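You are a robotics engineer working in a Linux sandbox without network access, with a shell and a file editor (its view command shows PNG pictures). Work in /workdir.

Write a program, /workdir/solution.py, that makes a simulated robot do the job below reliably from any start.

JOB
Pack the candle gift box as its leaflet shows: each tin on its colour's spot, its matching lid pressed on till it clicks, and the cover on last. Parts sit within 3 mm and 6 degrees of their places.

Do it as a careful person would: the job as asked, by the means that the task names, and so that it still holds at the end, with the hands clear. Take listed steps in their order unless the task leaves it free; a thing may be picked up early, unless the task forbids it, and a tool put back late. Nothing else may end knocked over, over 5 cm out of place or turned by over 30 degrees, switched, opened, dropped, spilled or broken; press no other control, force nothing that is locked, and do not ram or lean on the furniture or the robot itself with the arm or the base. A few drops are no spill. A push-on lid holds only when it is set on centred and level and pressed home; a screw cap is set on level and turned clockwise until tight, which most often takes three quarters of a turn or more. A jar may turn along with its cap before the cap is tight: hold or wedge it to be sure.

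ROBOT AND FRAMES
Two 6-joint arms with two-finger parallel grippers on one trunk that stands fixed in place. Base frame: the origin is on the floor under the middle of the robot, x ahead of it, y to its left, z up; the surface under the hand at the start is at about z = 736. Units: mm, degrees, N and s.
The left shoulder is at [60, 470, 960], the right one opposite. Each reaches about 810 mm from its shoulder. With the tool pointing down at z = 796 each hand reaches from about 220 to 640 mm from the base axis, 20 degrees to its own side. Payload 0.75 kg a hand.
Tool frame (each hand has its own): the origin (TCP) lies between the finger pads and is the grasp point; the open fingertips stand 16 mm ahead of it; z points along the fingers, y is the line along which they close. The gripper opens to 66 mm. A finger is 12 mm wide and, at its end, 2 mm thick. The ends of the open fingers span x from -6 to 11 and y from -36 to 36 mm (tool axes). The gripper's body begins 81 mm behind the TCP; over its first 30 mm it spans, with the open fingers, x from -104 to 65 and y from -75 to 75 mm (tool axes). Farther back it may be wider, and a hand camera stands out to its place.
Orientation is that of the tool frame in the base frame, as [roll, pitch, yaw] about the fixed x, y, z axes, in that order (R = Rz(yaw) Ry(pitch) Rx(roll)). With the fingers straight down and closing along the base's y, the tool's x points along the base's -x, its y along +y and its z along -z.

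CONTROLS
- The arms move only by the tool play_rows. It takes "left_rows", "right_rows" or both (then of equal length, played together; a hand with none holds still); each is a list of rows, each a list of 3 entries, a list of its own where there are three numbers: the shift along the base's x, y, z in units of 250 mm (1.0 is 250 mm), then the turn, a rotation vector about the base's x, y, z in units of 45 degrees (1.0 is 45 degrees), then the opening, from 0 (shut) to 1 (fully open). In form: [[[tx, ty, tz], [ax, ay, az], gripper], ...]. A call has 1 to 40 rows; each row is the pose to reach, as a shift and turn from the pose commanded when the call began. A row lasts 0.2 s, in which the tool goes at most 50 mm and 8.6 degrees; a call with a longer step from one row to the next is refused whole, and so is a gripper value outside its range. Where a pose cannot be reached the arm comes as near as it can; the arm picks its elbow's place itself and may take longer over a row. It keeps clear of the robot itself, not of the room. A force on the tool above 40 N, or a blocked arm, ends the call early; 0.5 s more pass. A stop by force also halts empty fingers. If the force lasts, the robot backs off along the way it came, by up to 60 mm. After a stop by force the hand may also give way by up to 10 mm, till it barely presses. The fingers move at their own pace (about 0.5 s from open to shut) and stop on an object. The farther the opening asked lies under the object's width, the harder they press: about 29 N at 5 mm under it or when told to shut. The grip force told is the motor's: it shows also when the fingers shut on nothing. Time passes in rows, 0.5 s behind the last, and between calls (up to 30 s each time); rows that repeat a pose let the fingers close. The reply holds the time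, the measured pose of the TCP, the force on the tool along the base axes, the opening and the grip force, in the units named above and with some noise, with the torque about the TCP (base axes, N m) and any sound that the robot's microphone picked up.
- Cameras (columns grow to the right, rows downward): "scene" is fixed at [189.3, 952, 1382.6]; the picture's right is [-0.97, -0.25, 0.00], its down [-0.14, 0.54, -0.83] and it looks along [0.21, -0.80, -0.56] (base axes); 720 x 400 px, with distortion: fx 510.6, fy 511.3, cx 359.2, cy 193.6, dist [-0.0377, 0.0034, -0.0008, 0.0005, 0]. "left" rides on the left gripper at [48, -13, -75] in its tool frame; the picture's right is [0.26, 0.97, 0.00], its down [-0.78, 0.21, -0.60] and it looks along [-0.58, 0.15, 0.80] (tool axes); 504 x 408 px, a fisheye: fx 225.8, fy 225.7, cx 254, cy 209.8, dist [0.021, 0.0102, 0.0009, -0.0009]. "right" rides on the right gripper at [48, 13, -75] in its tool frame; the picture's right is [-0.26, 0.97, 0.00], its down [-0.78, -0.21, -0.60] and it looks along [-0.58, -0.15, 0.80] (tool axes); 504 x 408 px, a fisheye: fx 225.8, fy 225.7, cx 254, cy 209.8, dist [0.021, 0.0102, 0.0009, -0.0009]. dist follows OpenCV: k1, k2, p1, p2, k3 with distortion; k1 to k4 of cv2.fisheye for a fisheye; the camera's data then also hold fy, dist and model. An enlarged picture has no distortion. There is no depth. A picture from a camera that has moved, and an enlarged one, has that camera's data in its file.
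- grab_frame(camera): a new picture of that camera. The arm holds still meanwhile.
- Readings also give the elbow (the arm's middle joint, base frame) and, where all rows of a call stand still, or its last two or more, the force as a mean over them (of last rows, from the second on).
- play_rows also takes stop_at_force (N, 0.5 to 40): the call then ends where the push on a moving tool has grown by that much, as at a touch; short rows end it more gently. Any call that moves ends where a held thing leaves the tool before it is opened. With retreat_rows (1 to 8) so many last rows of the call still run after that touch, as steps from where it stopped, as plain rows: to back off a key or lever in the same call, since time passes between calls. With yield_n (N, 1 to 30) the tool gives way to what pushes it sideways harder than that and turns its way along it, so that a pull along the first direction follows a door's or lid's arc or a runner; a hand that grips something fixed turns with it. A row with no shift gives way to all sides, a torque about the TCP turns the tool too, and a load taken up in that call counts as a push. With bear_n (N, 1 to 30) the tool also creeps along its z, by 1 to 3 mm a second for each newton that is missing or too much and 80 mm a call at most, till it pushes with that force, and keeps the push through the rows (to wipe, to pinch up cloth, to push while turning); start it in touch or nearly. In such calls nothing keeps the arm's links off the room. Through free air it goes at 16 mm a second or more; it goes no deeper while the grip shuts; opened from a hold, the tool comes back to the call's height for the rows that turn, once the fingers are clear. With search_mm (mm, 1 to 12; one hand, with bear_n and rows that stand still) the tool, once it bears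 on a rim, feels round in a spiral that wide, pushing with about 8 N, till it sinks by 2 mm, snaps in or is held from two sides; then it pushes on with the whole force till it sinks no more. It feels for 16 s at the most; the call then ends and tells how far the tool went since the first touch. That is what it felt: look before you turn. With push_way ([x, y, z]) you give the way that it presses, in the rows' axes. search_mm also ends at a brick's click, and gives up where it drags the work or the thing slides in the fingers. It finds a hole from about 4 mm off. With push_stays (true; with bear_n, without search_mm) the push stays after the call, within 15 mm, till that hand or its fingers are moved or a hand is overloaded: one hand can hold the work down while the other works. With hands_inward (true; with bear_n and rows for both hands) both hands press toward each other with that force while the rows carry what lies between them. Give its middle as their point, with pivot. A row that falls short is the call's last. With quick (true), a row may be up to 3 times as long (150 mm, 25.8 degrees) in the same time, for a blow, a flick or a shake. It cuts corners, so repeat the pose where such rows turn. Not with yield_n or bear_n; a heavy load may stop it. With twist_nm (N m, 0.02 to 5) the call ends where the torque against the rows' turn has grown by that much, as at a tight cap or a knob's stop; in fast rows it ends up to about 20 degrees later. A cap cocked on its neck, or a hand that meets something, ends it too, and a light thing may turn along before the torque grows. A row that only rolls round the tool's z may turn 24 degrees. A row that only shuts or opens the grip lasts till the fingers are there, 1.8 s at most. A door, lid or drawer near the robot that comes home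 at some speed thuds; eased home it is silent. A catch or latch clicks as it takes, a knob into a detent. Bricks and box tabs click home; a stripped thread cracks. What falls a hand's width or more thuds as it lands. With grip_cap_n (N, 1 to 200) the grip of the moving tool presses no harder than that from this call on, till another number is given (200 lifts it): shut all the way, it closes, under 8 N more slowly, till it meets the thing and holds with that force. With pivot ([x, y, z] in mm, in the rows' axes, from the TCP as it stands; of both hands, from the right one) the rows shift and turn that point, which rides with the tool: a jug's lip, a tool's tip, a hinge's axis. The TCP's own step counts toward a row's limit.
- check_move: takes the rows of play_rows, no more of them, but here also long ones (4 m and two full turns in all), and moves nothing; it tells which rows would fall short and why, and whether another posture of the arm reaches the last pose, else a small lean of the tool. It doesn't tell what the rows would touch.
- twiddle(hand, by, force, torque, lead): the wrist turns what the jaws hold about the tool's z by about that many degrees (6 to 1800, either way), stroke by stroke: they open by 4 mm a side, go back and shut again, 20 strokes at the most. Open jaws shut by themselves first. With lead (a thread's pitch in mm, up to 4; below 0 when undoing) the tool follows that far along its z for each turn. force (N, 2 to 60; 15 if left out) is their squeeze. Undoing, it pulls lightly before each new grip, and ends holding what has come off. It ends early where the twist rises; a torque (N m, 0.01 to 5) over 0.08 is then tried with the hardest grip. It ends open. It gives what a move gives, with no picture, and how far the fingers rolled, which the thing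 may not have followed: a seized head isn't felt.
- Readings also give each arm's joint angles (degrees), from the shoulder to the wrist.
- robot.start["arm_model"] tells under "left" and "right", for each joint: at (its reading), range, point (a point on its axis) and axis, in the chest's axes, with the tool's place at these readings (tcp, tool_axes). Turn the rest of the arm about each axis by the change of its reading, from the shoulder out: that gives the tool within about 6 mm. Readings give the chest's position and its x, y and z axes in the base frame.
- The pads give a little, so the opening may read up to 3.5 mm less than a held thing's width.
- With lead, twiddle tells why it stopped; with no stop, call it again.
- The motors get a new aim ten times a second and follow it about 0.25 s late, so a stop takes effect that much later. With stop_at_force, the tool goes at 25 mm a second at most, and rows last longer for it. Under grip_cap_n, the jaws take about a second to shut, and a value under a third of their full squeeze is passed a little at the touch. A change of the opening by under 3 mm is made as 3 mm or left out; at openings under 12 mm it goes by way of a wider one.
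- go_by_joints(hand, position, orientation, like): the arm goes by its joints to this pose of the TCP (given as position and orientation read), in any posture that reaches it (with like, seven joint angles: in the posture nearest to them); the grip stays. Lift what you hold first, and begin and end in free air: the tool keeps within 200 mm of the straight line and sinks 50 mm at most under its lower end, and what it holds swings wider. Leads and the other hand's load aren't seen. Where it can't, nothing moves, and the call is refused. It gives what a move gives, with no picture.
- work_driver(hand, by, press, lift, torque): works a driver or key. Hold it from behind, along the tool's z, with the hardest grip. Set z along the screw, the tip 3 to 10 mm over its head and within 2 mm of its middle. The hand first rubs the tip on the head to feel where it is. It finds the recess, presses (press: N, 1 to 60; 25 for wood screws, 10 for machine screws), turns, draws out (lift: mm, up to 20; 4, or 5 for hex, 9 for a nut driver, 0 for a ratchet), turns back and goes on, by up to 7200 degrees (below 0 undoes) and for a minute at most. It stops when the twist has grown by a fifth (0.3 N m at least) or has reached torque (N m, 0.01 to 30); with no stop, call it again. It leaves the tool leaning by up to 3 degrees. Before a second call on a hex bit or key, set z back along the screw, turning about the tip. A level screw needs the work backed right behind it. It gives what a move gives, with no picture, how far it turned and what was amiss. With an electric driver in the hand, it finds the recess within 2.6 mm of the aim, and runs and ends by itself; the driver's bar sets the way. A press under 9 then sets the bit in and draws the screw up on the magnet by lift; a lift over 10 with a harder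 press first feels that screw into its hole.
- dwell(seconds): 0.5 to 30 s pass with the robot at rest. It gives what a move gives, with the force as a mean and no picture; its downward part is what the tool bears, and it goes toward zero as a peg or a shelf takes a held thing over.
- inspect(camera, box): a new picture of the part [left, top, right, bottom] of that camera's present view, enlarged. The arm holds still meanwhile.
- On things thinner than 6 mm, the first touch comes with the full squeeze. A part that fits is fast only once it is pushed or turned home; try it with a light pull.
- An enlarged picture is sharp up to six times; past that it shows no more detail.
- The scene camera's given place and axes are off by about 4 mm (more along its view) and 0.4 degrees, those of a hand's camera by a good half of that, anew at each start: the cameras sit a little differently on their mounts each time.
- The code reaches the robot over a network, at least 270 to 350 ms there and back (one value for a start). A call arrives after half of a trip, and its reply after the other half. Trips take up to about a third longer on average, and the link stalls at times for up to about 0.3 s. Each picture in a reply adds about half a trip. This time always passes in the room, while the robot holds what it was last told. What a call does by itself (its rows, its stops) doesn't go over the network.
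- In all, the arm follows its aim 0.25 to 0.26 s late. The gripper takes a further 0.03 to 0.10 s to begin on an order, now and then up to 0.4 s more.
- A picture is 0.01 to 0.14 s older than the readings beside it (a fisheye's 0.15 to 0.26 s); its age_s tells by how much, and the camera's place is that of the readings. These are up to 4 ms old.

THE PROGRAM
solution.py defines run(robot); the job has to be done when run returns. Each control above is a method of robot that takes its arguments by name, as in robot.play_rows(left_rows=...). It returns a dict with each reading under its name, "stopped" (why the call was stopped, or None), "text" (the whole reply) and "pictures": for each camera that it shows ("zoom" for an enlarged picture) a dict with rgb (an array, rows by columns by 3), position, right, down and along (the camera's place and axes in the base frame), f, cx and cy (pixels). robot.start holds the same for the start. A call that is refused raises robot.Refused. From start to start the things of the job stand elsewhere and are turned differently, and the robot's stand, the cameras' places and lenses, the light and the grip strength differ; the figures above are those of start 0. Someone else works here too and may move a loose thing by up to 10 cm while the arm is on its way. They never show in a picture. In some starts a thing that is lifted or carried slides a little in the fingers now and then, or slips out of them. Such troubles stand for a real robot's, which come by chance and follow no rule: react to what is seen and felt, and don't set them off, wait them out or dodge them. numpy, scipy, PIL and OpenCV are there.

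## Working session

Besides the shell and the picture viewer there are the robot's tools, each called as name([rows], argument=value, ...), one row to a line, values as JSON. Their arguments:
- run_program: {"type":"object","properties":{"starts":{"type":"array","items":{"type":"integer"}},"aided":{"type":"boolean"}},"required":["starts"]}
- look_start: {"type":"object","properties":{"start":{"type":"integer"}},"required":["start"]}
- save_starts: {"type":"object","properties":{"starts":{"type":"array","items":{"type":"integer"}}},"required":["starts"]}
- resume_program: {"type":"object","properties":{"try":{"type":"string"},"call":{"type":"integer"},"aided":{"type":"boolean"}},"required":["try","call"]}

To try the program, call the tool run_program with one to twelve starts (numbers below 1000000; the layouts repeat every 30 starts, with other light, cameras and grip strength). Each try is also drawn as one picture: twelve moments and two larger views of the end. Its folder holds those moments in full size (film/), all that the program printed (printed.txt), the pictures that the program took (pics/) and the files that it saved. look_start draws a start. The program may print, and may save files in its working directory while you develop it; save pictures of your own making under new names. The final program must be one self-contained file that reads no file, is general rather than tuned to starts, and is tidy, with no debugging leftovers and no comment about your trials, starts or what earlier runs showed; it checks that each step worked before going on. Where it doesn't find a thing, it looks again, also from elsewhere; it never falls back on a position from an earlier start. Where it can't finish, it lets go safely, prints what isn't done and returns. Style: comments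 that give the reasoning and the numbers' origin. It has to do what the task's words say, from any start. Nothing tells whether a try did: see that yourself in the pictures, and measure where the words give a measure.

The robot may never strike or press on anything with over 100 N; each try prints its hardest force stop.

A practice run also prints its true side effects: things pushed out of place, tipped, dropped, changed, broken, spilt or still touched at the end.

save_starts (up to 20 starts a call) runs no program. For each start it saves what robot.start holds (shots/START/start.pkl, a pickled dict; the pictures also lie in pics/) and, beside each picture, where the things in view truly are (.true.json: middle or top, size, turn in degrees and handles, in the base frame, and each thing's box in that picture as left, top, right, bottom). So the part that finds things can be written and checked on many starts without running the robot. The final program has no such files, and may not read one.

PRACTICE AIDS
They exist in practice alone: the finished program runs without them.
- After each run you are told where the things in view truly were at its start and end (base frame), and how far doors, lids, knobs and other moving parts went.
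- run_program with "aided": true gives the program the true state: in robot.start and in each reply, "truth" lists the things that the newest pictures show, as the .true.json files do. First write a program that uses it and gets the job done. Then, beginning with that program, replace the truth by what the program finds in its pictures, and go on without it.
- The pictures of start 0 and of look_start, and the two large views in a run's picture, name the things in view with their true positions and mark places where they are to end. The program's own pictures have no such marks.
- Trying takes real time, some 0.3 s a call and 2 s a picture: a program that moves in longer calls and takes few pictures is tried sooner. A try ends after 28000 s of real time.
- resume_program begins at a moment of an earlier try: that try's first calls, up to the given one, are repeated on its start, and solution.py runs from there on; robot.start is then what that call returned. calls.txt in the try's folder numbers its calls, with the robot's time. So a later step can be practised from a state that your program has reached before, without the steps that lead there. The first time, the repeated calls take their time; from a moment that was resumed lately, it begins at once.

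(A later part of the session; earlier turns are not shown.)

```bash
cd /workdir && cat src/65_scene.py src/70_plan.py
```

```text
# ---------------------------------------------------------------- keeping track

# A thing counts as seen when this share of its foretold edges is there. Tins mirror
# and carry print, and card differs little from the wooden rack, so less is asked of them.
SEEN_SHARE = {"tin": 0.45, "candle": 0.45, "lid": 0.6, "divider": 0.3, "matchbox": 0.42, "leaflet": 0.4}
USUAL_SHARE = 0.5
FIXED = np.zeros(6)
IN_RACK = spread(0.7, 0.3, 0.2, 1, 0, 0.1)  # a divider's play in its groove
DRIFT = spread(0.15, 0.15, 0, 0, 0, 0.05)   # of a thing on the table, from picture to picture


def standing(body):
    """The doubt about a thing that stands on the table; round ones have no turn."""
    return spread(4, 4, 0, 0, 0, 0 if body.colour else 2.5)


def anyhow(body):
    """The doubt about a thing that may lie any way."""
    return spread(3, 3, 3, 4, 4, 0) if body.colour else spread(3, 3, 3, 3, 2, 2)


def borne_out(body, report, points=12, rigour=1.0):
    count, share = report.get(body, (0, 0))
    return count >= points and share >= rigour * SEEN_SHARE.get(body.kind, USUAL_SHARE)


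class Scene:
    """The arms, the kit and the estimate, kept up to date picture by picture."""

    def __init__(self, robot):
        self.robot, self.world = robot, World()
        self.table = self.world.table
        self.arms = {hand: Arm(robot, self.world, hand) for hand in HANDS}
        self.things = []
        self.box = self.thing("box", "box", box_solids())
        self.box.tops = {c: BOX_FLOOR for c in COLOURS}     # the height at which each colour shows
        self.cover = self.thing("cover", "cover", cover_solids())
        self.leaflet = self.thing("leaflet", "leaflet", leaflet_solids())
        self.rack = self.thing("rack", "rack", rack_solids())
        self.matchbox = self.thing("matchbox", "matchbox", matchbox_solids())
        self.lids = {c: self.thing(c + " lid", "lid", lid_solids(c), c) for c in COLOURS}
        self.tins = {c: self.thing(c + " tin", "tin", tin_solids(c), c) for c in COLOURS}
        short = divider_solids(SHORT_HALF, [0], (14, DIVIDER_HEIGHT))
        self.dividers = [
            self.thing("long divider", "divider", divider_solids(LONG_HALF, both(PITCH / 2), (0, 13.5))),
            self.thing("first short divider", "divider", short),
            self.thing("second short divider", "divider", short)]
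        for divider, y in zip(self.dividers, RACK_SLOTS):
            self.world.put(divider, self.rack, IN_RACK, flat(0, y, RACK_FLOOR))
        self.report = {}
        self.leaflet.worth = 3      # only an obstacle, and only roughly modelled
        # Till the arms are calibrated the filter is kept several times looser, so that an
        # early error cannot lock in. The pictures are kept to be fitted all at once.
        self.prior, self.album = self.world.cov.copy(), []
        self.world.slop, self.drift = 6 * SLOP, 8 * DRIFT

    def thing(self, name, kind, solids, colour=None):
        body = self.world.add(name, solids, self.table, np.eye(4), FIXED)
        body.kind, body.colour, body.known = kind, colour, False
        self.things.append(body)
        return body

    def packed(self, body):
        """A tin hides its spot, and any part darkens its compartment."""
        if body.colour and self.box.tops[body.colour] == BOX_FLOOR:
            self.box.tops[body.colour] = BOX_FLOOR + TIN_TOP
            self.box.solids.append(shade_solid(*SPOTS[body.colour], PITCH / 2, PITCH / 2))

    def closed(self, tin, lid):
        """Once a lid has clicked, it and its tin are one thing: a candle."""
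        self.things.remove(lid)
        lid.known, tin.kind = False, "candle"
        tin.shape(tin.solids + lid_solids(lid.colour, LID_SEAT))

    def seen(self, body, rigour=1.0):
        """Whether the last picture bore out where the body is thought to be."""
        if body.parent is self.rack:    # it may lean by 10 degrees; the fingers will right it
            return self.seen(self.rack, rigour)
        return borne_out(body, self.report, 12, rigour) or any(
            borne_out(tin, self.report, 25) for tin in self.tins.values() if tin.parent is body)

    def missed(self, body):
        return body in self.things and self.report.get(body, (0, 0))[0] >= 25 and body.worth > 0 and not self.seen(body)

    def take(self, arm, data):
        picture = Picture(arm, data)
        arm.refine(picture.read @ inv(arm.mount))
        picture.postures = {each: each.q for each in self.arms.values()}
        return picture

    def look(self, arm):
        """Take a picture with a hand's camera and bring the estimate up to date."""
        return self.digest(self.take(arm, self.robot.grab_frame(camera=arm.hand)["pictures"][arm.hand]))

    def peer(self, arm, points):
        """The same with an enlarged picture of some points far off; nothing is searched for."""
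        wide = Picture(arm, self.robot.start["pictures"][arm.hand])
        pixels = wide.project(apply(inv(arm.lens.pose), points))
        half = np.clip(np.ptp(pixels, axis=0).max() / 2 + 12, 55, 150)
        middle = np.clip((pixels.min(0) + pixels.max(0)) / 2, half, np.array(wide.rgb.shape[1::-1]) - half)
        box = [int(v) for v in np.r_[middle - half, middle + half]]
        picture = self.take(arm, self.robot.inspect(camera=arm.hand, box=box)["pictures"]["zoom"])
        return self.digest(picture, search=False)

    def calibrate(self):
        """Fit the arms' errors and the layout to all pictures so far, afresh."""
        world = self.world
        start = world.shifted * (np.diag(self.prior) > 0)
        world.cov, world.slop, self.drift = self.prior.copy(), SLOP, DRIFT
        for body in self.things:
            if body.known and body.parent is self.table:
                world.loosen(body, 20 * body.play)
        self.report = world.observe(self.album, (8, 5, 3, 2, 1.5), start)
        self.album = None

    def digest(self, picture, search=True):
        world = self.world
        if self.album is not None:
            self.album.append(picture)
            world.loosen(picture.arm.lens, spread(1, 1, 1, 0, 0, 0))
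        for body in self.things:
            if body.known and body.parent in (self.table, self.box) and body.kind != "divider":
                world.loosen(body, self.drift * (body.play > 0))
        before = world.snapshot()
        self.report = world.observe([picture])
        # What carries other things comes first: they may only have moved along with it.
        for rank in (True, False):
            nudged = [b for b in self.things if self.missed(b) and b.play.any()
                      and (b in (self.box, self.rack)) == rank and not self.missed(b.parent)]
            if nudged:
                before = self.refit(picture, nudged, before, 2)
        slid = [arm.held for arm in self.arms.values() if self.missed(arm.held)]
        before = self.refit(picture, slid, before, 4)
        if search:
            wanted = [b for b in self.things if b.kind != "divider" and b.parent is self.table
                      and not self.seen(b) and (b.astray or self.missed(b) or not b.known)]
            # Big things first: they steady the estimate, and they hide the spots and the
            # drawings that could be taken for tins or lids.
            places = {}
            for group in ([b for b in wanted if not b.colour], [b for b in wanted if b.colour]):
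                if group:
                    self.seek(picture, group, places, before)
            for body in self.things:
                body.astray = self.missed(body) or body.astray and not self.seen(body)
        picture.camera = picture.arm.lens.pose
        return picture

    def refit(self, picture, group, before, freedom):
        """Fit again with these bodies free to have shifted; keep that for those it helps."""
        world, now = self.world, self.world.snapshot()
        while group:
            world.restore(before)
            for body in group:
                world.loosen(body, freedom * body.play)
            loose = world.snapshot()
            report = world.observe([picture], (12 * freedom, 8, 3, 2))
            helped = [b for b in group if borne_out(b, report) and report[b][1] > self.report[b][1] + 0.2]
            if helped == group:
                note('REFIT', freedom, [(b.name, self.report[b], report[b]) for b in group])  # DEV
                self.report = report
                return loose
            group = helped
        world.restore(now)
        return before

    def gauge(self, body, pictures):
        """Where on its parent pictures put a body that is left free, or None if nowhere."""
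        now = self.world.snapshot()
        self.world.loosen(body, anyhow(body))
        report = self.world.observe(pictures, (20, 8, 3, 2))
        local = body.local
        self.world.restore(now)
        note('  gauge', report.get(body), tw(twist_to(np.eye(4), inv(body.local) @ local)))  # DEV
        return local if borne_out(body, report) else None

    def seek(self, picture, group, places, before):
        """Search for these bodies, and fit the picture again with those that prove true."""
        world, lens = self.world, picture.arm.lens
        old = {body: self.report[body][1] if self.missed(body) else 0 for body in group}
        now = world.snapshot()
        for body in group:
            body.known = False
        picture.camera = lens.pose
        search = Search(world, picture)
        fresh = {body: search.find(body, [b for b in self.things if b.colour == body.colour and b is not body])
                 for body in group}
        fresh = {body: inv(lens.pose) @ self.table.pose @ local
                 for body, local in fresh.items() if local is not None and self.has_room(body, local)}
        world.restore(now)
        while fresh:
            world.restore(before)
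            for body, in_view in {**places, **fresh}.items():
                self.introduce(body, lens.pose, in_view)
            report = world.observe([picture])
            false = [b for b in fresh if not borne_out(b, report) or report[b][1] < old[b] + 0.1]
            if not false:
                self.report = report
                places.update(fresh)
                note('FOUND', [(b.name, report[b]) for b in fresh])  # DEV
                return
            for body in false:
                del fresh[body]
        world.restore(now)

    def seek_fallen(self, body, pictures):
        """Search for a body that may lie any way up, or on others; gives a pose or None.

        Its paints propose poses, and its edges decide: a wrong pose finds a quarter of them.
        """
        world, now = self.world, self.world.snapshot()

        def proposals():
            if body.known and not body.astray:
                yield body.pose
            body.known = False
            yield from [T for score, T in find_fallen(world, body, pictures)[:10] if score > 0.15]

        best = (0.33, None)
        for T in proposals():
            world.put(body, self.table, anyhow(body), inv(self.table.pose) @ T)
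            world.observe(pictures, (16, 6, 3, 2))
            counts, shares = np.transpose([world.observe([p], (2,)).get(body, (0, 0)) for p in pictures])
            best = max(best, (counts @ shares / (counts.sum() + 20), body.pose), key=lambda each: each[0])
            world.restore(now)
            if best[0] > 0.6:
                break
        world.restore(now)
        note('FALLEN', body.name, len(pictures), best[0], best[1] is not None and (apply(best[1], body.middle), tilt_of(best[1])))  # DEV
        return best[1]

    def adopt(self, body, T, pictures):
        """Take a pose for the body's, and fit it to the pictures that it came from."""
        self.world.put(body, self.table, anyhow(body), inv(self.table.pose) @ T)
        self.report = self.world.observe(pictures, (6, 3, 2))
        T, body.upset = body.local, False
        note('ADOPT', body.name, self.report.get(body), T[:3, 3], tilt_of(T))  # DEV
        if tilt_of(T) < 4 and T[2, 3] < 1.5:
            self.world.put(body, self.table, standing(body), flat(*T[:2, 3], 0, yaw_of(T)))

    def has_room(self, body, local):
        """A tin or lid cannot stand on the table where something else does."""
        foot = apply(self.table.pose @ local, [5 * UP])
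        return not body.colour or all(other.bounds.distance(apply(inv(other.pose), foot))[0] > 5
                                      for other in self.things if other.known and other.parent is self.table)

    def introduce(self, body, camera, in_view):
        """Stand a body on the table where the camera's line of sight to its top leads."""
        T, top = inv(self.table.pose) @ camera @ in_view, probes(body)[0][2].mean(0)
        eye = apply(inv(self.table.pose), camera[:3, 3])
        ray = apply(T, top) - eye
        place = eye + ray * (top[2] - eye[2]) / ray[2] - apply(flat(0, 0, 0, yaw_of(T)), top)
        self.world.put(body, self.table, standing(body), flat(*place[:2], 0, yaw_of(T)))
        body.upset = self.album is None and body.kind in GRIPS
# ---------------------------------------------------------------- planning

PAD = np.array([4.6, 0.0, 12.5])    # the middle of the fingertips' pads (tool axes)
VIEW_HEIGHT = 130.0                 # over the table; twice that of the tallest part
LEANS = (0, 10, 20, 27, 34, 40, 45, 50, 55, 60)
WIDEST_HEADING = 125                # degrees either way; keeps the last joint off its stop
LET_GO = 7.0                        # mm that the fingers open beyond a thing's width


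class Grip(NamedTuple):
    point: tuple            # of the thing, between the pads
    width: float            # of the thing there
    gap: float              # of the fingers while they come down on it
    force: float = 200      # N; 200 is the full squeeze
    turn: tuple = (0, 0, 0)     # of the hand, from closing along the thing's y (degrees)
    rise: float = 0.05      # mm higher for each degree of lean, as a corner of the tip dips
    leans: tuple = LEANS

    def held(self, lean):
        """Where the thing sits in the tool frame when taken with this lean."""
        axes = rot(radians(self.turn)) @ tool_axes(0, lean)
        return pose(PAD) @ inv(pose(self.point + UP * self.rise * lean, axes))


# Each is taken so high that the fingertips stay above the box's rim when it is in:
# a tin by its neck, the cover by the knot of its bow. The hollow matchbox gets a light grip.
GRIPS = {
    "divider": [Grip((-x, 0, 21.5), 3.0, 24) for x in (0, 20, 37)],
    "tin": [Grip((0, 0, 37.2), 2 * NECK_RADIUS, FULL_GAP)],
    "lid": [Grip((0, 0, 8.0), 2 * LID_RADIUS, FULL_GAP)],
    "candle": [Grip((0, 0, LID_SEAT + 8.0), 2 * LID_RADIUS, 60)],
    "matchbox": [Grip((-x, 0, 36.0), 2 * MATCHBOX_HALF[1], 38, 12) for x in (0, 20)],
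    "cover": [Grip((0, 0, 42.0), 20.0, 42)],
}
WALL_GRIPS = [Grip((0, y, BOX_RIM - 6), 3.0, 20) for y in both(WELL_Y + 1.5)]


def side_grip(height, width, force=200, roll=0, leans=range(-180, 180, 5)):
    return Grip((0, 0, height), width, min(width + 20, FULL_GAP), force, (roll, 0, 0), 0, leans)


# A thing that has fallen over is taken round its middle, from any side; a tin also by its ends.
SIDE_GRIPS = {
    "tin": [side_grip(22, 2 * TIN_RADIUS)] + [side_grip(TIN_TOP / 2, TIN_TOP, 12, r, [0]) for r in both(90)],
    "lid": [side_grip(LID_HEIGHT / 2, 2 * LID_RADIUS)],
    "matchbox": [side_grip(21, 2 * MATCHBOX_HALF[1], 12)] + [side_grip(21, MATCHBOX_HEIGHT, 12, r) for r in both(90)],
}


class Seat(NamedTuple):
    """Where a thing is to go."""
    parent: Body
    local: np.ndarray
    mouth: float = 0.0      # the height over the seat at which the thing begins to enter
    within: float = 3.0     # how well it must be lined up there
    proud: float = 2.5      # how far above the seat it may be found and still be in
    play: np.ndarray = FIXED
    middle: tuple = None    # where in the box it is to be centred, if nothing guides it there

    @property
    def pose(self):
        return self.parent.pose @ self.local

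    def error(self, body, T):
        """How far a pose is off: sideways, in height (mm) and in turn (degrees)."""
        E = inv(self.pose) @ T
        shift = apply(T, body.middle) - apply(self.pose, body.middle)
        return norm(shift[:2]), shift[2], np.hypot(tilt_of(E), 0 if body.colour else wrap(yaw_of(E), 180))

    def takes(self, body, T):
        side, height, turn = self.error(body, T)
        return side < 6 and abs(height) < self.proud + 1 and turn < 7


class Move(NamedTuple):
    """One handling of a thing; without a seat, just a way to hold it."""
    cost: float = np.inf
    arm: Arm = None
    grip: Grip = None
    held: np.ndarray = None
    seat: Seat = None


def skin(corners, step):
    """Points on the edges of a convex solid and on the lines across it."""
    corners = np.asarray(corners, float)
    points = np.vstack([np.linspace(a, b, int(2 * norm(b - a) / step) + 2)
                        for a, b in itertools.combinations(corners, 2)])
    return np.vstack([corners, points[np.unique(points // step, axis=0, return_index=True)[1]]])


CAMERA_BODY = ((22, 68), (-36, 36), (-115, -66))
HAND_SKIN = np.vstack([skin(list(itertools.product(*part)), 16) for part in (*PALM, CAMERA_BODY)])
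FINGER_SKIN = np.vstack([skin(solid.corners, step) for solid, step in zip(finger_solids(1), (4, 10))])


def hand_points(gap):
    """Points on the hand, and the room that each needs: more, the farther from the tips."""
    finger = FINGER_SKIN + (0, gap / 2, 0)
    points = np.vstack([HAND_SKIN, finger, finger * (1, -1, 1)])
    return points, 0.1 * (16 - points[:, 2])


def intrusion(points):
    """How deep points lie in the zone round the robot's own stand, as mapped with check_move."""
    return max(0, np.minimum(175 - points[:, 0], 840 - points[:, 2]).max())


def resting(T):
    """The nearest orientation in which one of a thing's axes is plumb."""
    axis = T[:3, np.abs(T[2, :3]).argmax()]
    turn = np.cross(axis * np.sign(axis[2]), UP)
    return rot(unit(turn) * np.arcsin(norm(turn))) @ T[:3, :3]


def laid(body, spot, axes):
    """The seat of a thing that lies on a spot of the table with these axes."""
    T = pose(matrix=axes) @ pose(-body.middle)
    return spot._replace(local=pose((*spot.local[:2, 3], -apply(T, body.corners)[:, 2].min())) @ T)


class Planner:
    """Chooses tool poses that an arm reaches and that touch nothing."""

    def __init__(self, scene):
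        self.scene = scene
        self.ground = []

    def map_table(self):
        """The table's edges are not known, but it must reach at least between the parts."""
        scene = self.scene
        corners = np.vstack([b.pose[:2, 3] for b in scene.things if b is not scene.leaflet])
        cells = grid(range(200, 700, 10), range(-300, 500, 10), 1)
        self.ground = cells[(cells @ ConvexHull(corners).equations.T).max(1) < 8, :2]

    def room(self, points, needs, ignore=()):
        """The least room that these points have to spare from the table and the things."""
        needs = needs + np.zeros(len(points))
        least = (points[:, 2] - self.scene.table.local[2, 3] - needs).min()
        for body in self.scene.things:
            if body.known and body not in ignore:
                local = apply(inv(body.pose), points)
                near = body.bounds.distance(local) - needs < least
                if near.any():
                    least = min(least, *((s.distance(local[near]) - needs[near]).min() for s in body.solids))
        return least

    def stance(self, arm, body, held, place, gap, margins=(1, 0.5)):
        """The best (cost, tool pose) for a thing, held so, to be at a place.

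        The margin in room and reach lets a plan survive small changes; less than 1 costs extra.
        """
        points, needs = hand_points(gap)
        upper = points[:, 2] < 0
        # A round thing may be held from any side; the first is where the fingers close level.
        turns = degrees(np.arctan2(place[2, 1], place[2, 0] + 1e-6)) + np.arange(0, 360, 15)
        options = []
        for turn in turns if body.colour else (0, 180):
            tool = place @ flat(0, 0, 0, turn) @ inv(held)
            lean = 180 - tilt_of(tool)
            if abs(heading(tool)) < WIDEST_HEADING and arm.stretch(tool) < REACH[1] and lean < 66:
                # An upright hand that faces away from its shoulder is steadiest, a stretched arm least.
                x, y, _ = tool[:3, 3] - arm.shoulder
                cost = ((wrap(heading(tool) - degrees(np.arctan2(y, x))) / 90) ** 2 + (6 * tool[2, 1]) ** 2
                        + (lean / 31) ** 2 + max(0, lean - 34) / 4 + (max(0, arm.stretch(tool) - 550) / 35) ** 2)
                options.append((cost, tool))
        best = (np.inf, None)
        for cost, tool in sorted(options, key=lambda option: option[0]):
            if cost < best[0] and abs(tool[2, 1]) < 0.55:
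                placed = apply(tool, points)
                tips, rest = (self.room(placed[part], needs[part], [body]) for part in (~upper, upper))
                cost += max(0, 2.5 - tips) + max(0, 8 - rest) / 4 + intrusion(placed)
                for margin in margins:
                    if (cost + 10 * (1 - margin) < best[0] and min(tips, rest - 2) > 3 * margin - 4
                            and all(arm.reaches(raised(tool, h), 10 * margin) for h in (0, 55))):
                        best = (cost + 10 * (1 - margin), tool)
        return best

    def holds(self, body, place, grips=None, taking=True):
        """All ways to hold a thing at a place, the best first."""
        found = []
        for grip, lean in ((g, lean) for g in grips or GRIPS[body.kind] for lean in g.leans):
            held, gap = grip.held(lean), grip.gap if taking else grip.width + LET_GO
            if min(solid.distance(apply(inv(held), HAND_SKIN)).min() for solid in body.solids) > 6:
                found += [Move(abs(grip.point[0]) / 15 + self.stance(arm, body, held, place, gap)[0], arm, grip, held)
                          for arm in self.scene.arms.values()]
        return sorted((hold for hold in found if hold.cost < np.inf), key=lambda hold: hold.cost)

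    def join(self, body, holds, seat):
        """The best move that one of these holds also allows at a seat."""
        best = Move()
        for hold in holds:
            if hold.cost < best.cost:
                gap = hold.grip.gap if seat.parent is self.scene.table else hold.grip.width + LET_GO
                cost = hold.cost + self.stance(hold.arm, body, hold.held, seat.pose, gap)[0]
                if cost < best.cost:
                    best = hold._replace(cost=cost, seat=seat)
        return best

    def free_seats(self, body, near):
        """Seats on the table with room for a thing and the fingers, those nearest to some arms first."""
        table = self.scene.table
        others = [b for b in self.scene.things if b.known and b is not body and b.parent is table]
        (x, y, _), yaw = body.high, yaw_of(body.pose)
        spine = apply(flat(0, 0, table.local[2, 3], yaw), grid(np.linspace(y - x, x - y, 5), [0], 7))
        points = (np.pad(self.ground, ((0, 0), (0, 1)))[:, None] + spine).reshape(-1, 3)
        room = np.min([(b.solids[0] if b.colour and tilt_of(b.pose) < 5 else b.bounds).distance(
            apply(inv(b.pose), points)) for b in others], 0).reshape(-1, 5).min(1)
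        cells = self.ground[room > (y + 10 if body.colour else 1.4 * y + 10)]
        while len(cells):
            cell = cells[np.max([norm(cells - arm.shoulder[:2], axis=1) for arm in near], 0).argmin()]
            yield Seat(table, flat(*cell, 0, yaw))
            cells = cells[norm(cells - cell, axis=1) > 25]

    def deliver(self, body, seat, stops):
        """The move that takes a thing to its seat, or to a stop from where it can be taken on."""
        holds = self.holds(body, body.pose)
        best = self.join(body, holds, seat)
        # Passing a thing on is a second handling, so it must be well worth it.
        if holds and best.cost > 6:
            onward = self.holds(body, seat.pose, taking=False)
            for tried, stop in enumerate(stops):
                if tried >= (10 if best.cost < 20 else 60):
                    break
                move = self.join(body, holds, stop)
                if move.cost + 2 < best.cost:
                    move = move._replace(cost=move.cost + 2 + self.join(body, onward, stop).cost)
                    best = min(best, move, key=lambda each: each.cost)
        return best

    def righting(self, body, place, moves, limit, spots=None):
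        """The first of so many moves that stand a fallen thing up.

        One move swings the hand from leaning one way to leaning the other, which tips the
        thing by a quarter turn. It may first have to be laid so that this is enough, and
        before that be brought, as it lies, to where the hand has room to lean.
        """
        holds = [hold for hold in self.holds(body, place, SIDE_GRIPS[body.kind]) if hold.cost < limit]
        near = [arm for arm in self.scene.arms.values() if holds and arm is holds[0].arm]
        rests = {1: [np.eye(3)], 2: [rot((0, a, 0)) for a in both(np.pi / 2)], 3: [resting(place)]}[moves]
        for spot in holds and (spots or itertools.islice(self.free_seats(body, near), 0, 60, 3)):
            for rest, yaw in itertools.product(rests, [0] if moves == 1 and body.colour else range(0, 360, 45)):
                seat = laid(body, spot, rot(UP * radians(yaw)) @ rest)
                move = self.join(body, holds, seat)
                if move.cost < limit and (moves == 1 or self.righting(body, seat.pose, moves - 1, 16, [spot]).arm):
                    return move
        return Move()

    def viewpoint(self, arm, point, distance, lean, turn=0):
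        """A tool pose that faces a point on the table from a distance, or None."""
        x, y, _ = point - arm.shoulder
        yaw = degrees(np.arctan2(y, x)) + turn
        above = flat(*point[:2], self.scene.table.local[2, 3] + VIEW_HEIGHT, yaw)
        tool = pose(apply(above, (-distance, 0, 0)), tool_axes(yaw, lean))
        points, needs = hand_points(FULL_GAP)
        if abs(yaw) < WIDEST_HEADING and arm.reaches(tool, 10) and self.room(apply(tool, points), needs) > 20:
            return tool
        return None

    def route(self, arm, goal):
        """Poses that lead up, across and down to a goal, no higher than need be."""
        points, needs = hand_points(arm.gap)
        if arm.held:
            load = apply(arm.held.local, skin(arm.held.bounds.corners, 12))
            points, needs = np.vstack([points, load]), np.r_[needs, np.zeros(len(load))]
        start = arm.pose
        level = min(start[2, 3], goal[2, 3])

        def clear(T):
            return self.room(apply(T, points), needs, [arm.held]) > 14 and not intrusion(apply(T, points))

        for back, lift in sorted(itertools.product((0, 50, 100), range(0, 150, 15)), key=sum):
            ends = [raised(T, max(0, level + lift - T[2, 3])) for T in (start, goal)]
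            vias = [ends[0]] + [pose((-back, 0, 0)) @ T for T in ends if back] + [ends[1]]
            way = [T for a, b in zip(vias, vias[1:]) for T in arm.line(a, b, 25)]
            if all(map(arm.reaches, vias)) and all(map(clear, [ends[0]] + way)):
                vias.append(goal)
                return [b for a, b in zip([start] + vias, vias) if np.abs(a - b).max() > 1e-6]
        raise Trouble(f"the {arm.hand} arm has no clear way to {goal[:3, 3].round()}")
```

```bash
cd /workdir && cat src/00_head.py src/10_geom.py src/20_solids.py src/30_things.py
```

```text
"""Pack the candle gift box."""
import itertools
from typing import NamedTuple

import cv2
import numpy as np
from numpy import degrees, radians
from numpy.linalg import inv, norm
from scipy.linalg import block_diag, eigvalsh
from scipy.spatial import ConvexHull
from scipy.spatial.transform import Rotation

HANDS = ("left", "right")
UP = np.array([0.0, 0.0, 1.0])


# ---------------------------------------------------------------- poses
# A pose is a 4 x 4 matrix in mm; a twist is [shift in mm, rotation vector].

def rot(vector):
    return cv2.Rodrigues(np.asarray(vector, float))[0]


def rotvec(matrix):
    return Rotation.from_matrix(matrix).as_rotvec()


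def pose(position=(0, 0, 0), matrix=None):
    T = np.eye(4)
    T[:3, 3] = position
    if matrix is not None:
        T[:3, :3] = matrix
    return T


def flat(x, y, z=0.0, yaw=0.0):
    """A level pose; yaw in degrees."""
    return pose((x, y, z), rot(UP * radians(yaw)))


def yaw_of(T):
    return degrees(np.arctan2(T[1, 0], T[0, 0]))


def tilt_of(T):
    return degrees(np.arccos(np.clip(T[2, 2], -1, 1)))


def wrap(angle, period=360):
    return (angle + period / 2) % period - period / 2


def apply(T, points):
    return np.asarray(points, float) @ T[:3, :3].T + T[:3, 3]


def raised(T, height):
    return pose(UP * height) @ T


def twist_to(A, B):
    """The twist, in base axes, that takes pose A to pose B."""
    return np.r_[B[:3, 3] - A[:3, 3], rotvec(B[:3, :3] @ A[:3, :3].T)]


def twisted(T, twist):
    return pose(T[:3, 3] + twist[:3], rot(twist[3:]) @ T[:3, :3])


def unit(v):
    return v / (norm(v, axis=-1, keepdims=True) + 1e-12)


def squared_up(matrix):
    """The rotation nearest to a matrix that was given with few digits."""
    u, _, v = np.linalg.svd(matrix)
    return u @ v


# ---------------------------------------------------------------- pictures

class Picture:
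    """A hand camera's picture, fisheye or enlarged."""

    def __init__(self, arm, data):
        self.arm = arm
        self.postures = {}      # the joint angles of both arms at the time
        self.rgb = np.asarray(data["rgb"], np.float32)
        self.focal = np.array([data["f"], data.get("fy", data["f"])], float)
        self.centre = np.array([data["cx"], data["cy"]], float)
        self.k = data["dist"] if data.get("model") == "fisheye" else None
        axes = np.c_[data["right"], data["down"], data["along"]]
        self.read = pose(data["position"], squared_up(axes))

    def _stretch(self, angle):
        a, k = angle * angle, self.k
        return 1 + a * (k[0] + a * (k[1] + a * (k[2] + a * k[3])))

    def project(self, points):
        """Pixels of points given in the camera's frame."""
        side = norm(points[..., :2], axis=-1) + 1e-9
        # Beyond 1.45 rad nothing is in view, and the lens formula folds back.
        angle = np.minimum(np.arctan2(side, points[..., 2]), 1.45)
        radius = np.tan(angle) if self.k is None else angle * self._stretch(angle)
        return self.centre + self.focal * points[..., :2] * (radius / side)[..., None]

    def rays(self, pixels):
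        xy = (pixels - self.centre) / self.focal
        radius = norm(xy, axis=-1, keepdims=True) + 1e-9
        angle = np.arctan(radius)
        if self.k is not None:
            for _ in range(6):
                angle = np.minimum(radius / self._stretch(angle), 1.6)
        return np.concatenate([xy * np.sin(angle) / radius, np.cos(angle)], -1)

    def shows(self, pixels):
        """Whether pixels lie in the frame and in the fisheye's lit circle."""
        size = np.array(self.rgb.shape[1::-1])
        inside = ((pixels > 2) & (pixels < size - 3)).all(-1)
        if self.k is not None:
            inside &= norm(pixels - size / 2, axis=-1) < size[0] / 2 - 10
        return inside

    def colours(self, pixels):
        """Colours at a two-dimensional array of pixels."""
        return cv2.remap(self.rgb, pixels.astype(np.float32), None, cv2.INTER_LINEAR,
                         borderMode=cv2.BORDER_REPLICATE)


# ---------------------------------------------------------------- solids
# Things are modelled from convex solids, so that both their edges and the
# colours on either side of an edge can be foretold for any view.

# Colours of faces that look upward, read from the hand cameras' pictures. The
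# fourth number tells how far the brightness can be trusted: bare metal mirrors.
PAINT = {
    "orange": (235, 125, 45, 1), "blue": (55, 105, 195, 1), "green": (65, 155, 80, 1),
    "yellow": (228, 188, 50, 1), "pink": (228, 140, 178, 1), "purple": (125, 72, 178, 1),
    "table": (135, 138, 142, 1), "teal": (44, 82, 82, 1), "cream": (215, 208, 190, 1),
    "card": (178, 146, 100, 1), "wood": (178, 122, 72, 1), "gold": (205, 172, 72, 1),
    "brown": (140, 86, 76, 1), "paper": (215, 207, 188, 1), "metal": (215, 218, 222, 0.3),
    "finger": (48, 46, 45, 1), "groove": (95, 62, 36, 1), "sheet": (250, 248, 244, 1),
    "shade": (42, 44, 42, 1), "blind": (0, 0, 0, 0),
}
EDGE_STEP = 2.5  # mm between the points tried along an edge


class Hull:
    """The convex hull of some corners."""

    def __init__(self, corners, paint):
        self.corners, self.name, self.paint = np.asarray(corners, float), paint, PAINT[paint]
        hull = ConvexHull(self.corners)
        self.planes = np.unique(hull.equations.round(6), axis=0)
        pairs = {tuple(sorted(set(hull.simplices[i]) & set(hull.simplices[j])))
                 for i, near in enumerate(hull.neighbors) for j in near
                 if hull.equations[i, :3] @ hull.equations[j, :3] < 0.97}
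        points, ways = [], []
        for a, b in self.corners[sorted(pairs)]:
            n = max(1, int(norm(b - a) / EDGE_STEP + 0.37))
            points.append(a + (b - a) * ((np.arange(n) + 0.5) / n)[:, None])
            ways.append(np.tile(unit(b - a), (n, 1)))
        self.points, self.ways = np.vstack(points), np.vstack(ways)

    def edges(self, eye):
        return self.points, self.ways

    def distance(self, points):
        """How far outside the points are at the least."""
        return (points @ self.planes[:, :3].T + self.planes[:, 3]).max(1)

    def hit(self, eye, rays):
        """Distance along each ray (inf for a miss) and the normal there."""
        slope = rays @ self.planes[:, :3].T
        slope[slope == 0] = 1e-12
        t = -(self.planes[:, :3] @ eye + self.planes[:, 3]) / slope
        entries = np.where(slope < 0, t, -np.inf)
        enter, leave = entries.max(1), np.where(slope > 0, t, np.inf).min(1)
        return (np.where((enter < leave) & (enter > 0), enter, np.inf),
                self.planes[entries.argmax(1), :3])


def block(xs, ys, zs, paint):
    return Hull(list(itertools.product(xs, ys, zs)), paint)


class Drum:
    """An upright cylinder."""

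    def __init__(self, radius, zs, paint, at=(0, 0)):
        self.radius, self.zs, self.at = radius, zs, np.r_[at, 0.0]
        self.name, self.paint = paint, PAINT[paint]
        a = np.linspace(0, 2 * np.pi, 56, endpoint=False)
        ring = np.c_[np.cos(a), np.sin(a), 0 * a]
        self.corners = np.vstack([self.at + radius * ring + UP * z for z in zs])
        self.ways = np.tile(np.cross(UP, ring), (2, 1))

    def edges(self, eye):
        """The two rims, and the two lines where the side turns out of view."""
        x, y, _ = eye - self.at
        half = np.arccos(min(1.0, self.radius / (np.hypot(x, y) + 1e-9)))
        heights = np.linspace(*self.zs, 6)[1:-1]
        sides = [self.at + (self.radius * np.cos(a), self.radius * np.sin(a), z)
                 for a in np.arctan2(y, x) + np.array([-half, half]) for z in heights]
        return np.vstack([self.corners, sides]), np.vstack([self.ways, [UP] * len(sides)])

    def distance(self, points):
        z = points[:, 2]
        return np.maximum(norm(points[:, :2] - self.at[:2], axis=1) - self.radius,
                          np.maximum(self.zs[0] - z, z - self.zs[1]))

    def hit(self, eye, rays):
        o = eye - self.at
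        a = rays[:, 0] ** 2 + rays[:, 1] ** 2 + 1e-12
        b = rays[:, :2] @ o[:2]
        square = b * b - a * (o[:2] @ o[:2] - self.radius ** 2)
        root = np.sqrt(np.maximum(square, 0))
        low, high = ((z - o[2]) / (rays[:, 2] + 1e-12) for z in self.zs)
        wall, cap = (-b - root) / a, np.minimum(low, high)
        enter, leave = np.maximum(wall, cap), np.minimum((root - b) / a, np.maximum(low, high))
        normal = np.where((cap > wall)[:, None], -np.sign(rays[:, 2:]) * UP,
                          (o + rays * wall[:, None]) * (1, 1, 0) / self.radius)
        return np.where((square > 0) & (enter < leave) & (enter > 0), enter, np.inf), normal


# ---------------------------------------------------------------- the kit
# Sizes were measured by fitting these models to close pictures of the parts.
# Each thing's frame lies in the middle of its foot, x along its length, z up.

TABLE_Z = 738.0  # the given 736 mm, give or take the stand; refined by the cameras

# The box: x points to the matchbox pocket. Its walls are 3 mm thick.
BOX_HALF, BOX_RIM, BOX_FLOOR = (105.8, 62.2), 32.6, 3.2
WELL_X, WELL_Y, POCKET_X = (-103.0, 75.9), 59.3, (78.9, 103.0)
WELL_MIDDLE, PITCH, SPOT_RADIUS = -13.5, 60.5, 16.8
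# The colours in the leaflet's order, and where their spots are printed.
COLOURS = ("orange", "blue", "green", "yellow", "pink", "purple")
SPOTS = {colour: (WELL_MIDDLE + PITCH * (1 - i % 3), PITCH * (i // 3 - 0.5))
         for i, colour in enumerate(COLOURS)}
CROSSINGS = (WELL_MIDDLE + PITCH / 2, WELL_MIDDLE - PITCH / 2)

LONG_HALF, SHORT_HALF, DIVIDER_HEIGHT = 88.5, 58.4, 27.9
RACK_SLOTS, RACK_FLOOR = (36.0, 0.0, -36.0), 5.0
TIN_RADIUS, TIN_SHOULDER, TIN_TOP, NECK_RADIUS = 26.0, 31.0, 41.6, 24.0
LID_RADIUS, LID_HEIGHT, LID_SEAT = 26.3, 13.9, 29.7
MATCHBOX_HALF, MATCHBOX_HEIGHT = (54.9, 9.8), 42.0
COVER_HALF, COVER_TOP, BOW_TOP, COVER_SEAT = (110.6, 67.0), 34.8, 57.0, 15.2
SHEET_HALF, SHEET_LENGTH, SHEET_LEAN = 211.0, 300.0, radians(30.5)


def both(half):
    return -half, half


def box_solids():
    (x, y), walls = BOX_HALF, (0, BOX_RIM)
    solids = [block(both(x), (s * WELL_Y, s * y), walls, "teal") for s in (-1, 1)]
    solids += [block(xs, both(WELL_Y), walls, "teal")
               for xs in ((-x, WELL_X[0]), (WELL_X[1], POCKET_X[0]), (POCKET_X[1], x))]
    solids += [block(WELL_X, both(WELL_Y), (0, BOX_FLOOR), "cream"),
               block(POCKET_X, both(WELL_Y), (0, BOX_FLOOR), "teal")]
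    solids += [Drum(SPOT_RADIUS, (2, BOX_FLOOR + 0.02), c, SPOTS[c]) for c in COLOURS]
    # Pairs of ribs, 3.8 mm apart and bevelled at the top, guide the dividers' ends.
    for s in (-1, 1):
        rib = [(s * 1.9, BOX_FLOOR), (s * 4.9, BOX_FLOOR), (s * 4.9, 30.1), (s * 1.9, 28.5)]
        for wall, inward in zip(WELL_X, (4.1, -4.1)):
            solids.append(Hull([(wall + d, u, z) for d in (0, inward) for u, z in rib], "teal"))
        for at, side in itertools.product(CROSSINGS, (-1, 1)):
            solids.append(Hull([(at + u, side * (WELL_Y - d), z)
                                for d in (0, 4.1) for u, z in rib], "teal"))
    return solids


def shade_solid(x, y, half_x, half_y):
    """The dark round a packed part, where no edge of the box shows any more."""
    solid = block((x - half_x, x + half_x), (y - half_y, y + half_y), (0, 22), "shade")
    solid.points, solid.ways = solid.points[:0], solid.ways[:0]
    return solid


def divider_solids(half, notches, web):
    """A 3 mm card; at each notch only the web's heights are left."""
    ends = [-half] + [at + d for at in notches for d in both(2.0)] + [half]
    solids = [block(ends[i:i + 2], both(1.4), (0, DIVIDER_HEIGHT), "card")
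              for i in range(0, len(ends), 2)]
    return solids + [block((at - 2, at + 2), both(1.4), web, "card") for at in notches]


def rack_solids():
    grooves = [block(both(half + 3), (y - 2.8, y + 2.8), (11, 12.22), "groove")
               for half, y in zip((LONG_HALF, SHORT_HALF, SHORT_HALF), RACK_SLOTS)]
    return [block(both(100), both(48), (0, 12.2), "wood")] + grooves


def tin_solids(colour):
    """Body, neck, label and wax."""
    return [Drum(TIN_RADIUS - 0.05, (0, TIN_SHOULDER), "metal"),
            Drum(NECK_RADIUS, (TIN_SHOULDER, TIN_TOP - 0.5), "metal"),
            Drum(TIN_RADIUS, (4.2, 26.2), colour),
            Drum(21.8, (TIN_TOP - 0.1, TIN_TOP), colour)]


def lid_solids(colour, z=0.0):
    return [Drum(LID_RADIUS, (z, z + LID_HEIGHT), colour)]


def matchbox_solids():
    xs, ys, top = both(MATCHBOX_HALF[0]), both(MATCHBOX_HALF[1]), MATCHBOX_HEIGHT
    return [block(xs, ys, (0, top - 0.05), "paper"), block(xs, ys, (top - 0.05, top), "brown")]


def cover_solids():
    """Shell, two ribbons, and the bow, whose folds are not modelled."""
    (x, y), ribbon = COVER_HALF, both(9.2)
    return [block(both(x), both(y), (0, COVER_TOP), "teal"),
            block(both(x + 0.1), ribbon, (0, COVER_TOP + 0.1), "gold"),
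            block(ribbon, both(y + 0.1), (0, COVER_TOP + 0.1), "gold"),
            block(both(31), both(10.5), (COVER_TOP, BOW_TOP + 1), "blind")]


def on_sheet(x, up, proud=0.0):
    """A point of the leaflet, which leans back from its foot."""
    s, c = np.sin(SHEET_LEAN), np.cos(SHEET_LEAN)
    return x, up * s - proud * c, up * c + proud * s


def leaflet_solids():
    """The sheet and its boldest drawing, the shut box from above."""
    def patch(xs, ups, proud, paint):
        return Hull([on_sheet(*p) for p in itertools.product(xs, ups, (-2, proud))], paint)
    return [patch(both(SHEET_HALF), (0, SHEET_LENGTH), 0, "sheet"),
            patch((46, 160), (10.4, 79.3), 0.05, "teal"),
            patch((46, 160), (40.1, 49.6), 0.1, "gold"),
            patch((98.3, 107.7), (10.4, 79.3), 0.1, "gold")]


def finger_solids(side):
    """A finger, y counted outward from its pad: the exact tip, and the rest roughly."""
    tip = [(x, y, 15.7) for x in (-0.3, 9.6) for y in (0, 1.8)]
    tip += [(18, 0, -25), (18.1, 18.3, -25), (-14.1, 3.6, -25), (-14.1, 18.3, -25)]
    rest = [(x, y, z) for z, xs, ys in ((-14, (-13, 16.5), (-0.3, 14)), (-40, (-36, 27), (-0.5, 23)),
                                        (-54, (-36, 27), (-1, 23)), (-82, (-26, 20), (-1, 24)))
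            for x in xs for y in ys]
    mirror = np.array([1, side, 1])
    knuckle = list(itertools.product((-10, 24), (15, 35), (-60, -38)))
    return [Hull(tip * mirror, "finger"), Hull(rest * mirror, "blind"), Hull(knuckle * mirror, "blind")]


# The gripper's rail, its motor, and the bracket that stands out at its back (tool axes).
PALM = (((-26, 22), (-76, 76), (-108, -81)), ((-30, 25), (-28, 28), (-215, -108)),
        ((-106, -30), (-24, 24), (-160, -100)))

# Ranges of hue (degrees), saturation and value by which a paint is searched for.
HUES = {
    "orange": (10, 36, 0.5, 1, 0.4, 1), "yellow": (39, 64, 0.42, 1, 0.4, 1),
    "green": (100, 152, 0.28, 1, 0.25, 1), "blue": (200, 234, 0.48, 1, 0.25, 1),
    "purple": (250, 293, 0.28, 1, 0.2, 1), "pink": (297, 356, 0.15, 0.65, 0.45, 1),
    "teal": (150, 206, 0.22, 1, 0.08, 0.6), "gold": (36, 64, 0.35, 1, 0.35, 1),
    "wood": (16, 43, 0.33, 0.8, 0.25, 1), "brown": (-14, 22, 0.24, 0.62, 0.25, 0.85),
    "white": (0, 360, 0, 0.26, 0.5, 1), "card": (22, 48, 0.25, 0.62, 0.25, 1),
}


def grid(xs, ys, z):
    return np.array([(x, y, z) for x in xs for y in ys], float)


def ring(radius, z, n=10):
    a = np.linspace(0, 2 * np.pi, n, endpoint=False)
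    return np.c_[radius * np.cos(a), radius * np.sin(a), np.full(n, z)]


def outline(x, y, z):
    return np.vstack([grid(np.linspace(-x, x, 7)[1:-1], both(y), z),
                      grid(both(x), np.linspace(-y, y, 5)[1:-1], z)])


def probes(body):
    """How a thing is recognised: groups of (paint, 1 if there or -1 if not, points)."""
    kind, colour = body.kind, body.colour
    if colour:
        top, radius = body.high[2], body.solids[-1].radius
        return [(colour, 1, ring(radius - 5, top)), (colour, 1, ring(9, top, 5)),
                (colour, -1, ring(radius + 5, top, 14))]
    if kind == "box":
        spots = [(c, 1, ring(9, top, 4) + (*SPOTS[c], 0)) for c, top in body.tops.items()]
        return 2 * [("teal", 1, outline(104, 61, BOX_RIM - 6))] + spots
    if kind == "cover":
        return [("teal", 1, grid((-100, -60, -20, 20, 60, 100), (-58, -22, 22, 58), COVER_TOP)),
                ("gold", 1, grid((-100, -75, -50, 50, 75, 100), both(4), COVER_TOP)),
                ("gold", 1, grid(both(4), (-58, -40, -25, 25, 40, 58), COVER_TOP))]
    if kind == "rack":
        return [("wood", 1, outline(94, 42, 12)), ("wood", -1, outline(107, 55, 12)),
                ("wood", 1, grid((-60, 0, 60), both(18), 12))]
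    if kind == "matchbox":
        return [("brown", 1, grid(np.linspace(-49, 49, 7), both(4), MATCHBOX_HEIGHT))] * 2 + [
            ("brown", -1, outline(61, 16, MATCHBOX_HEIGHT))]
    return [("teal", 1, np.array([on_sheet(x, u) for x in (54, 88, 118, 152) for u in (22, 68)])),
            ("gold", 1, np.array([on_sheet(x, 45) for x in (56, 80, 126, 150)]
                                 + [on_sheet(103, u) for u in (22, 68)])),
            ("white", 1, np.array([on_sheet(x, u) for x in (20, 36, 170, 186) for u in (22, 68)]))]
```

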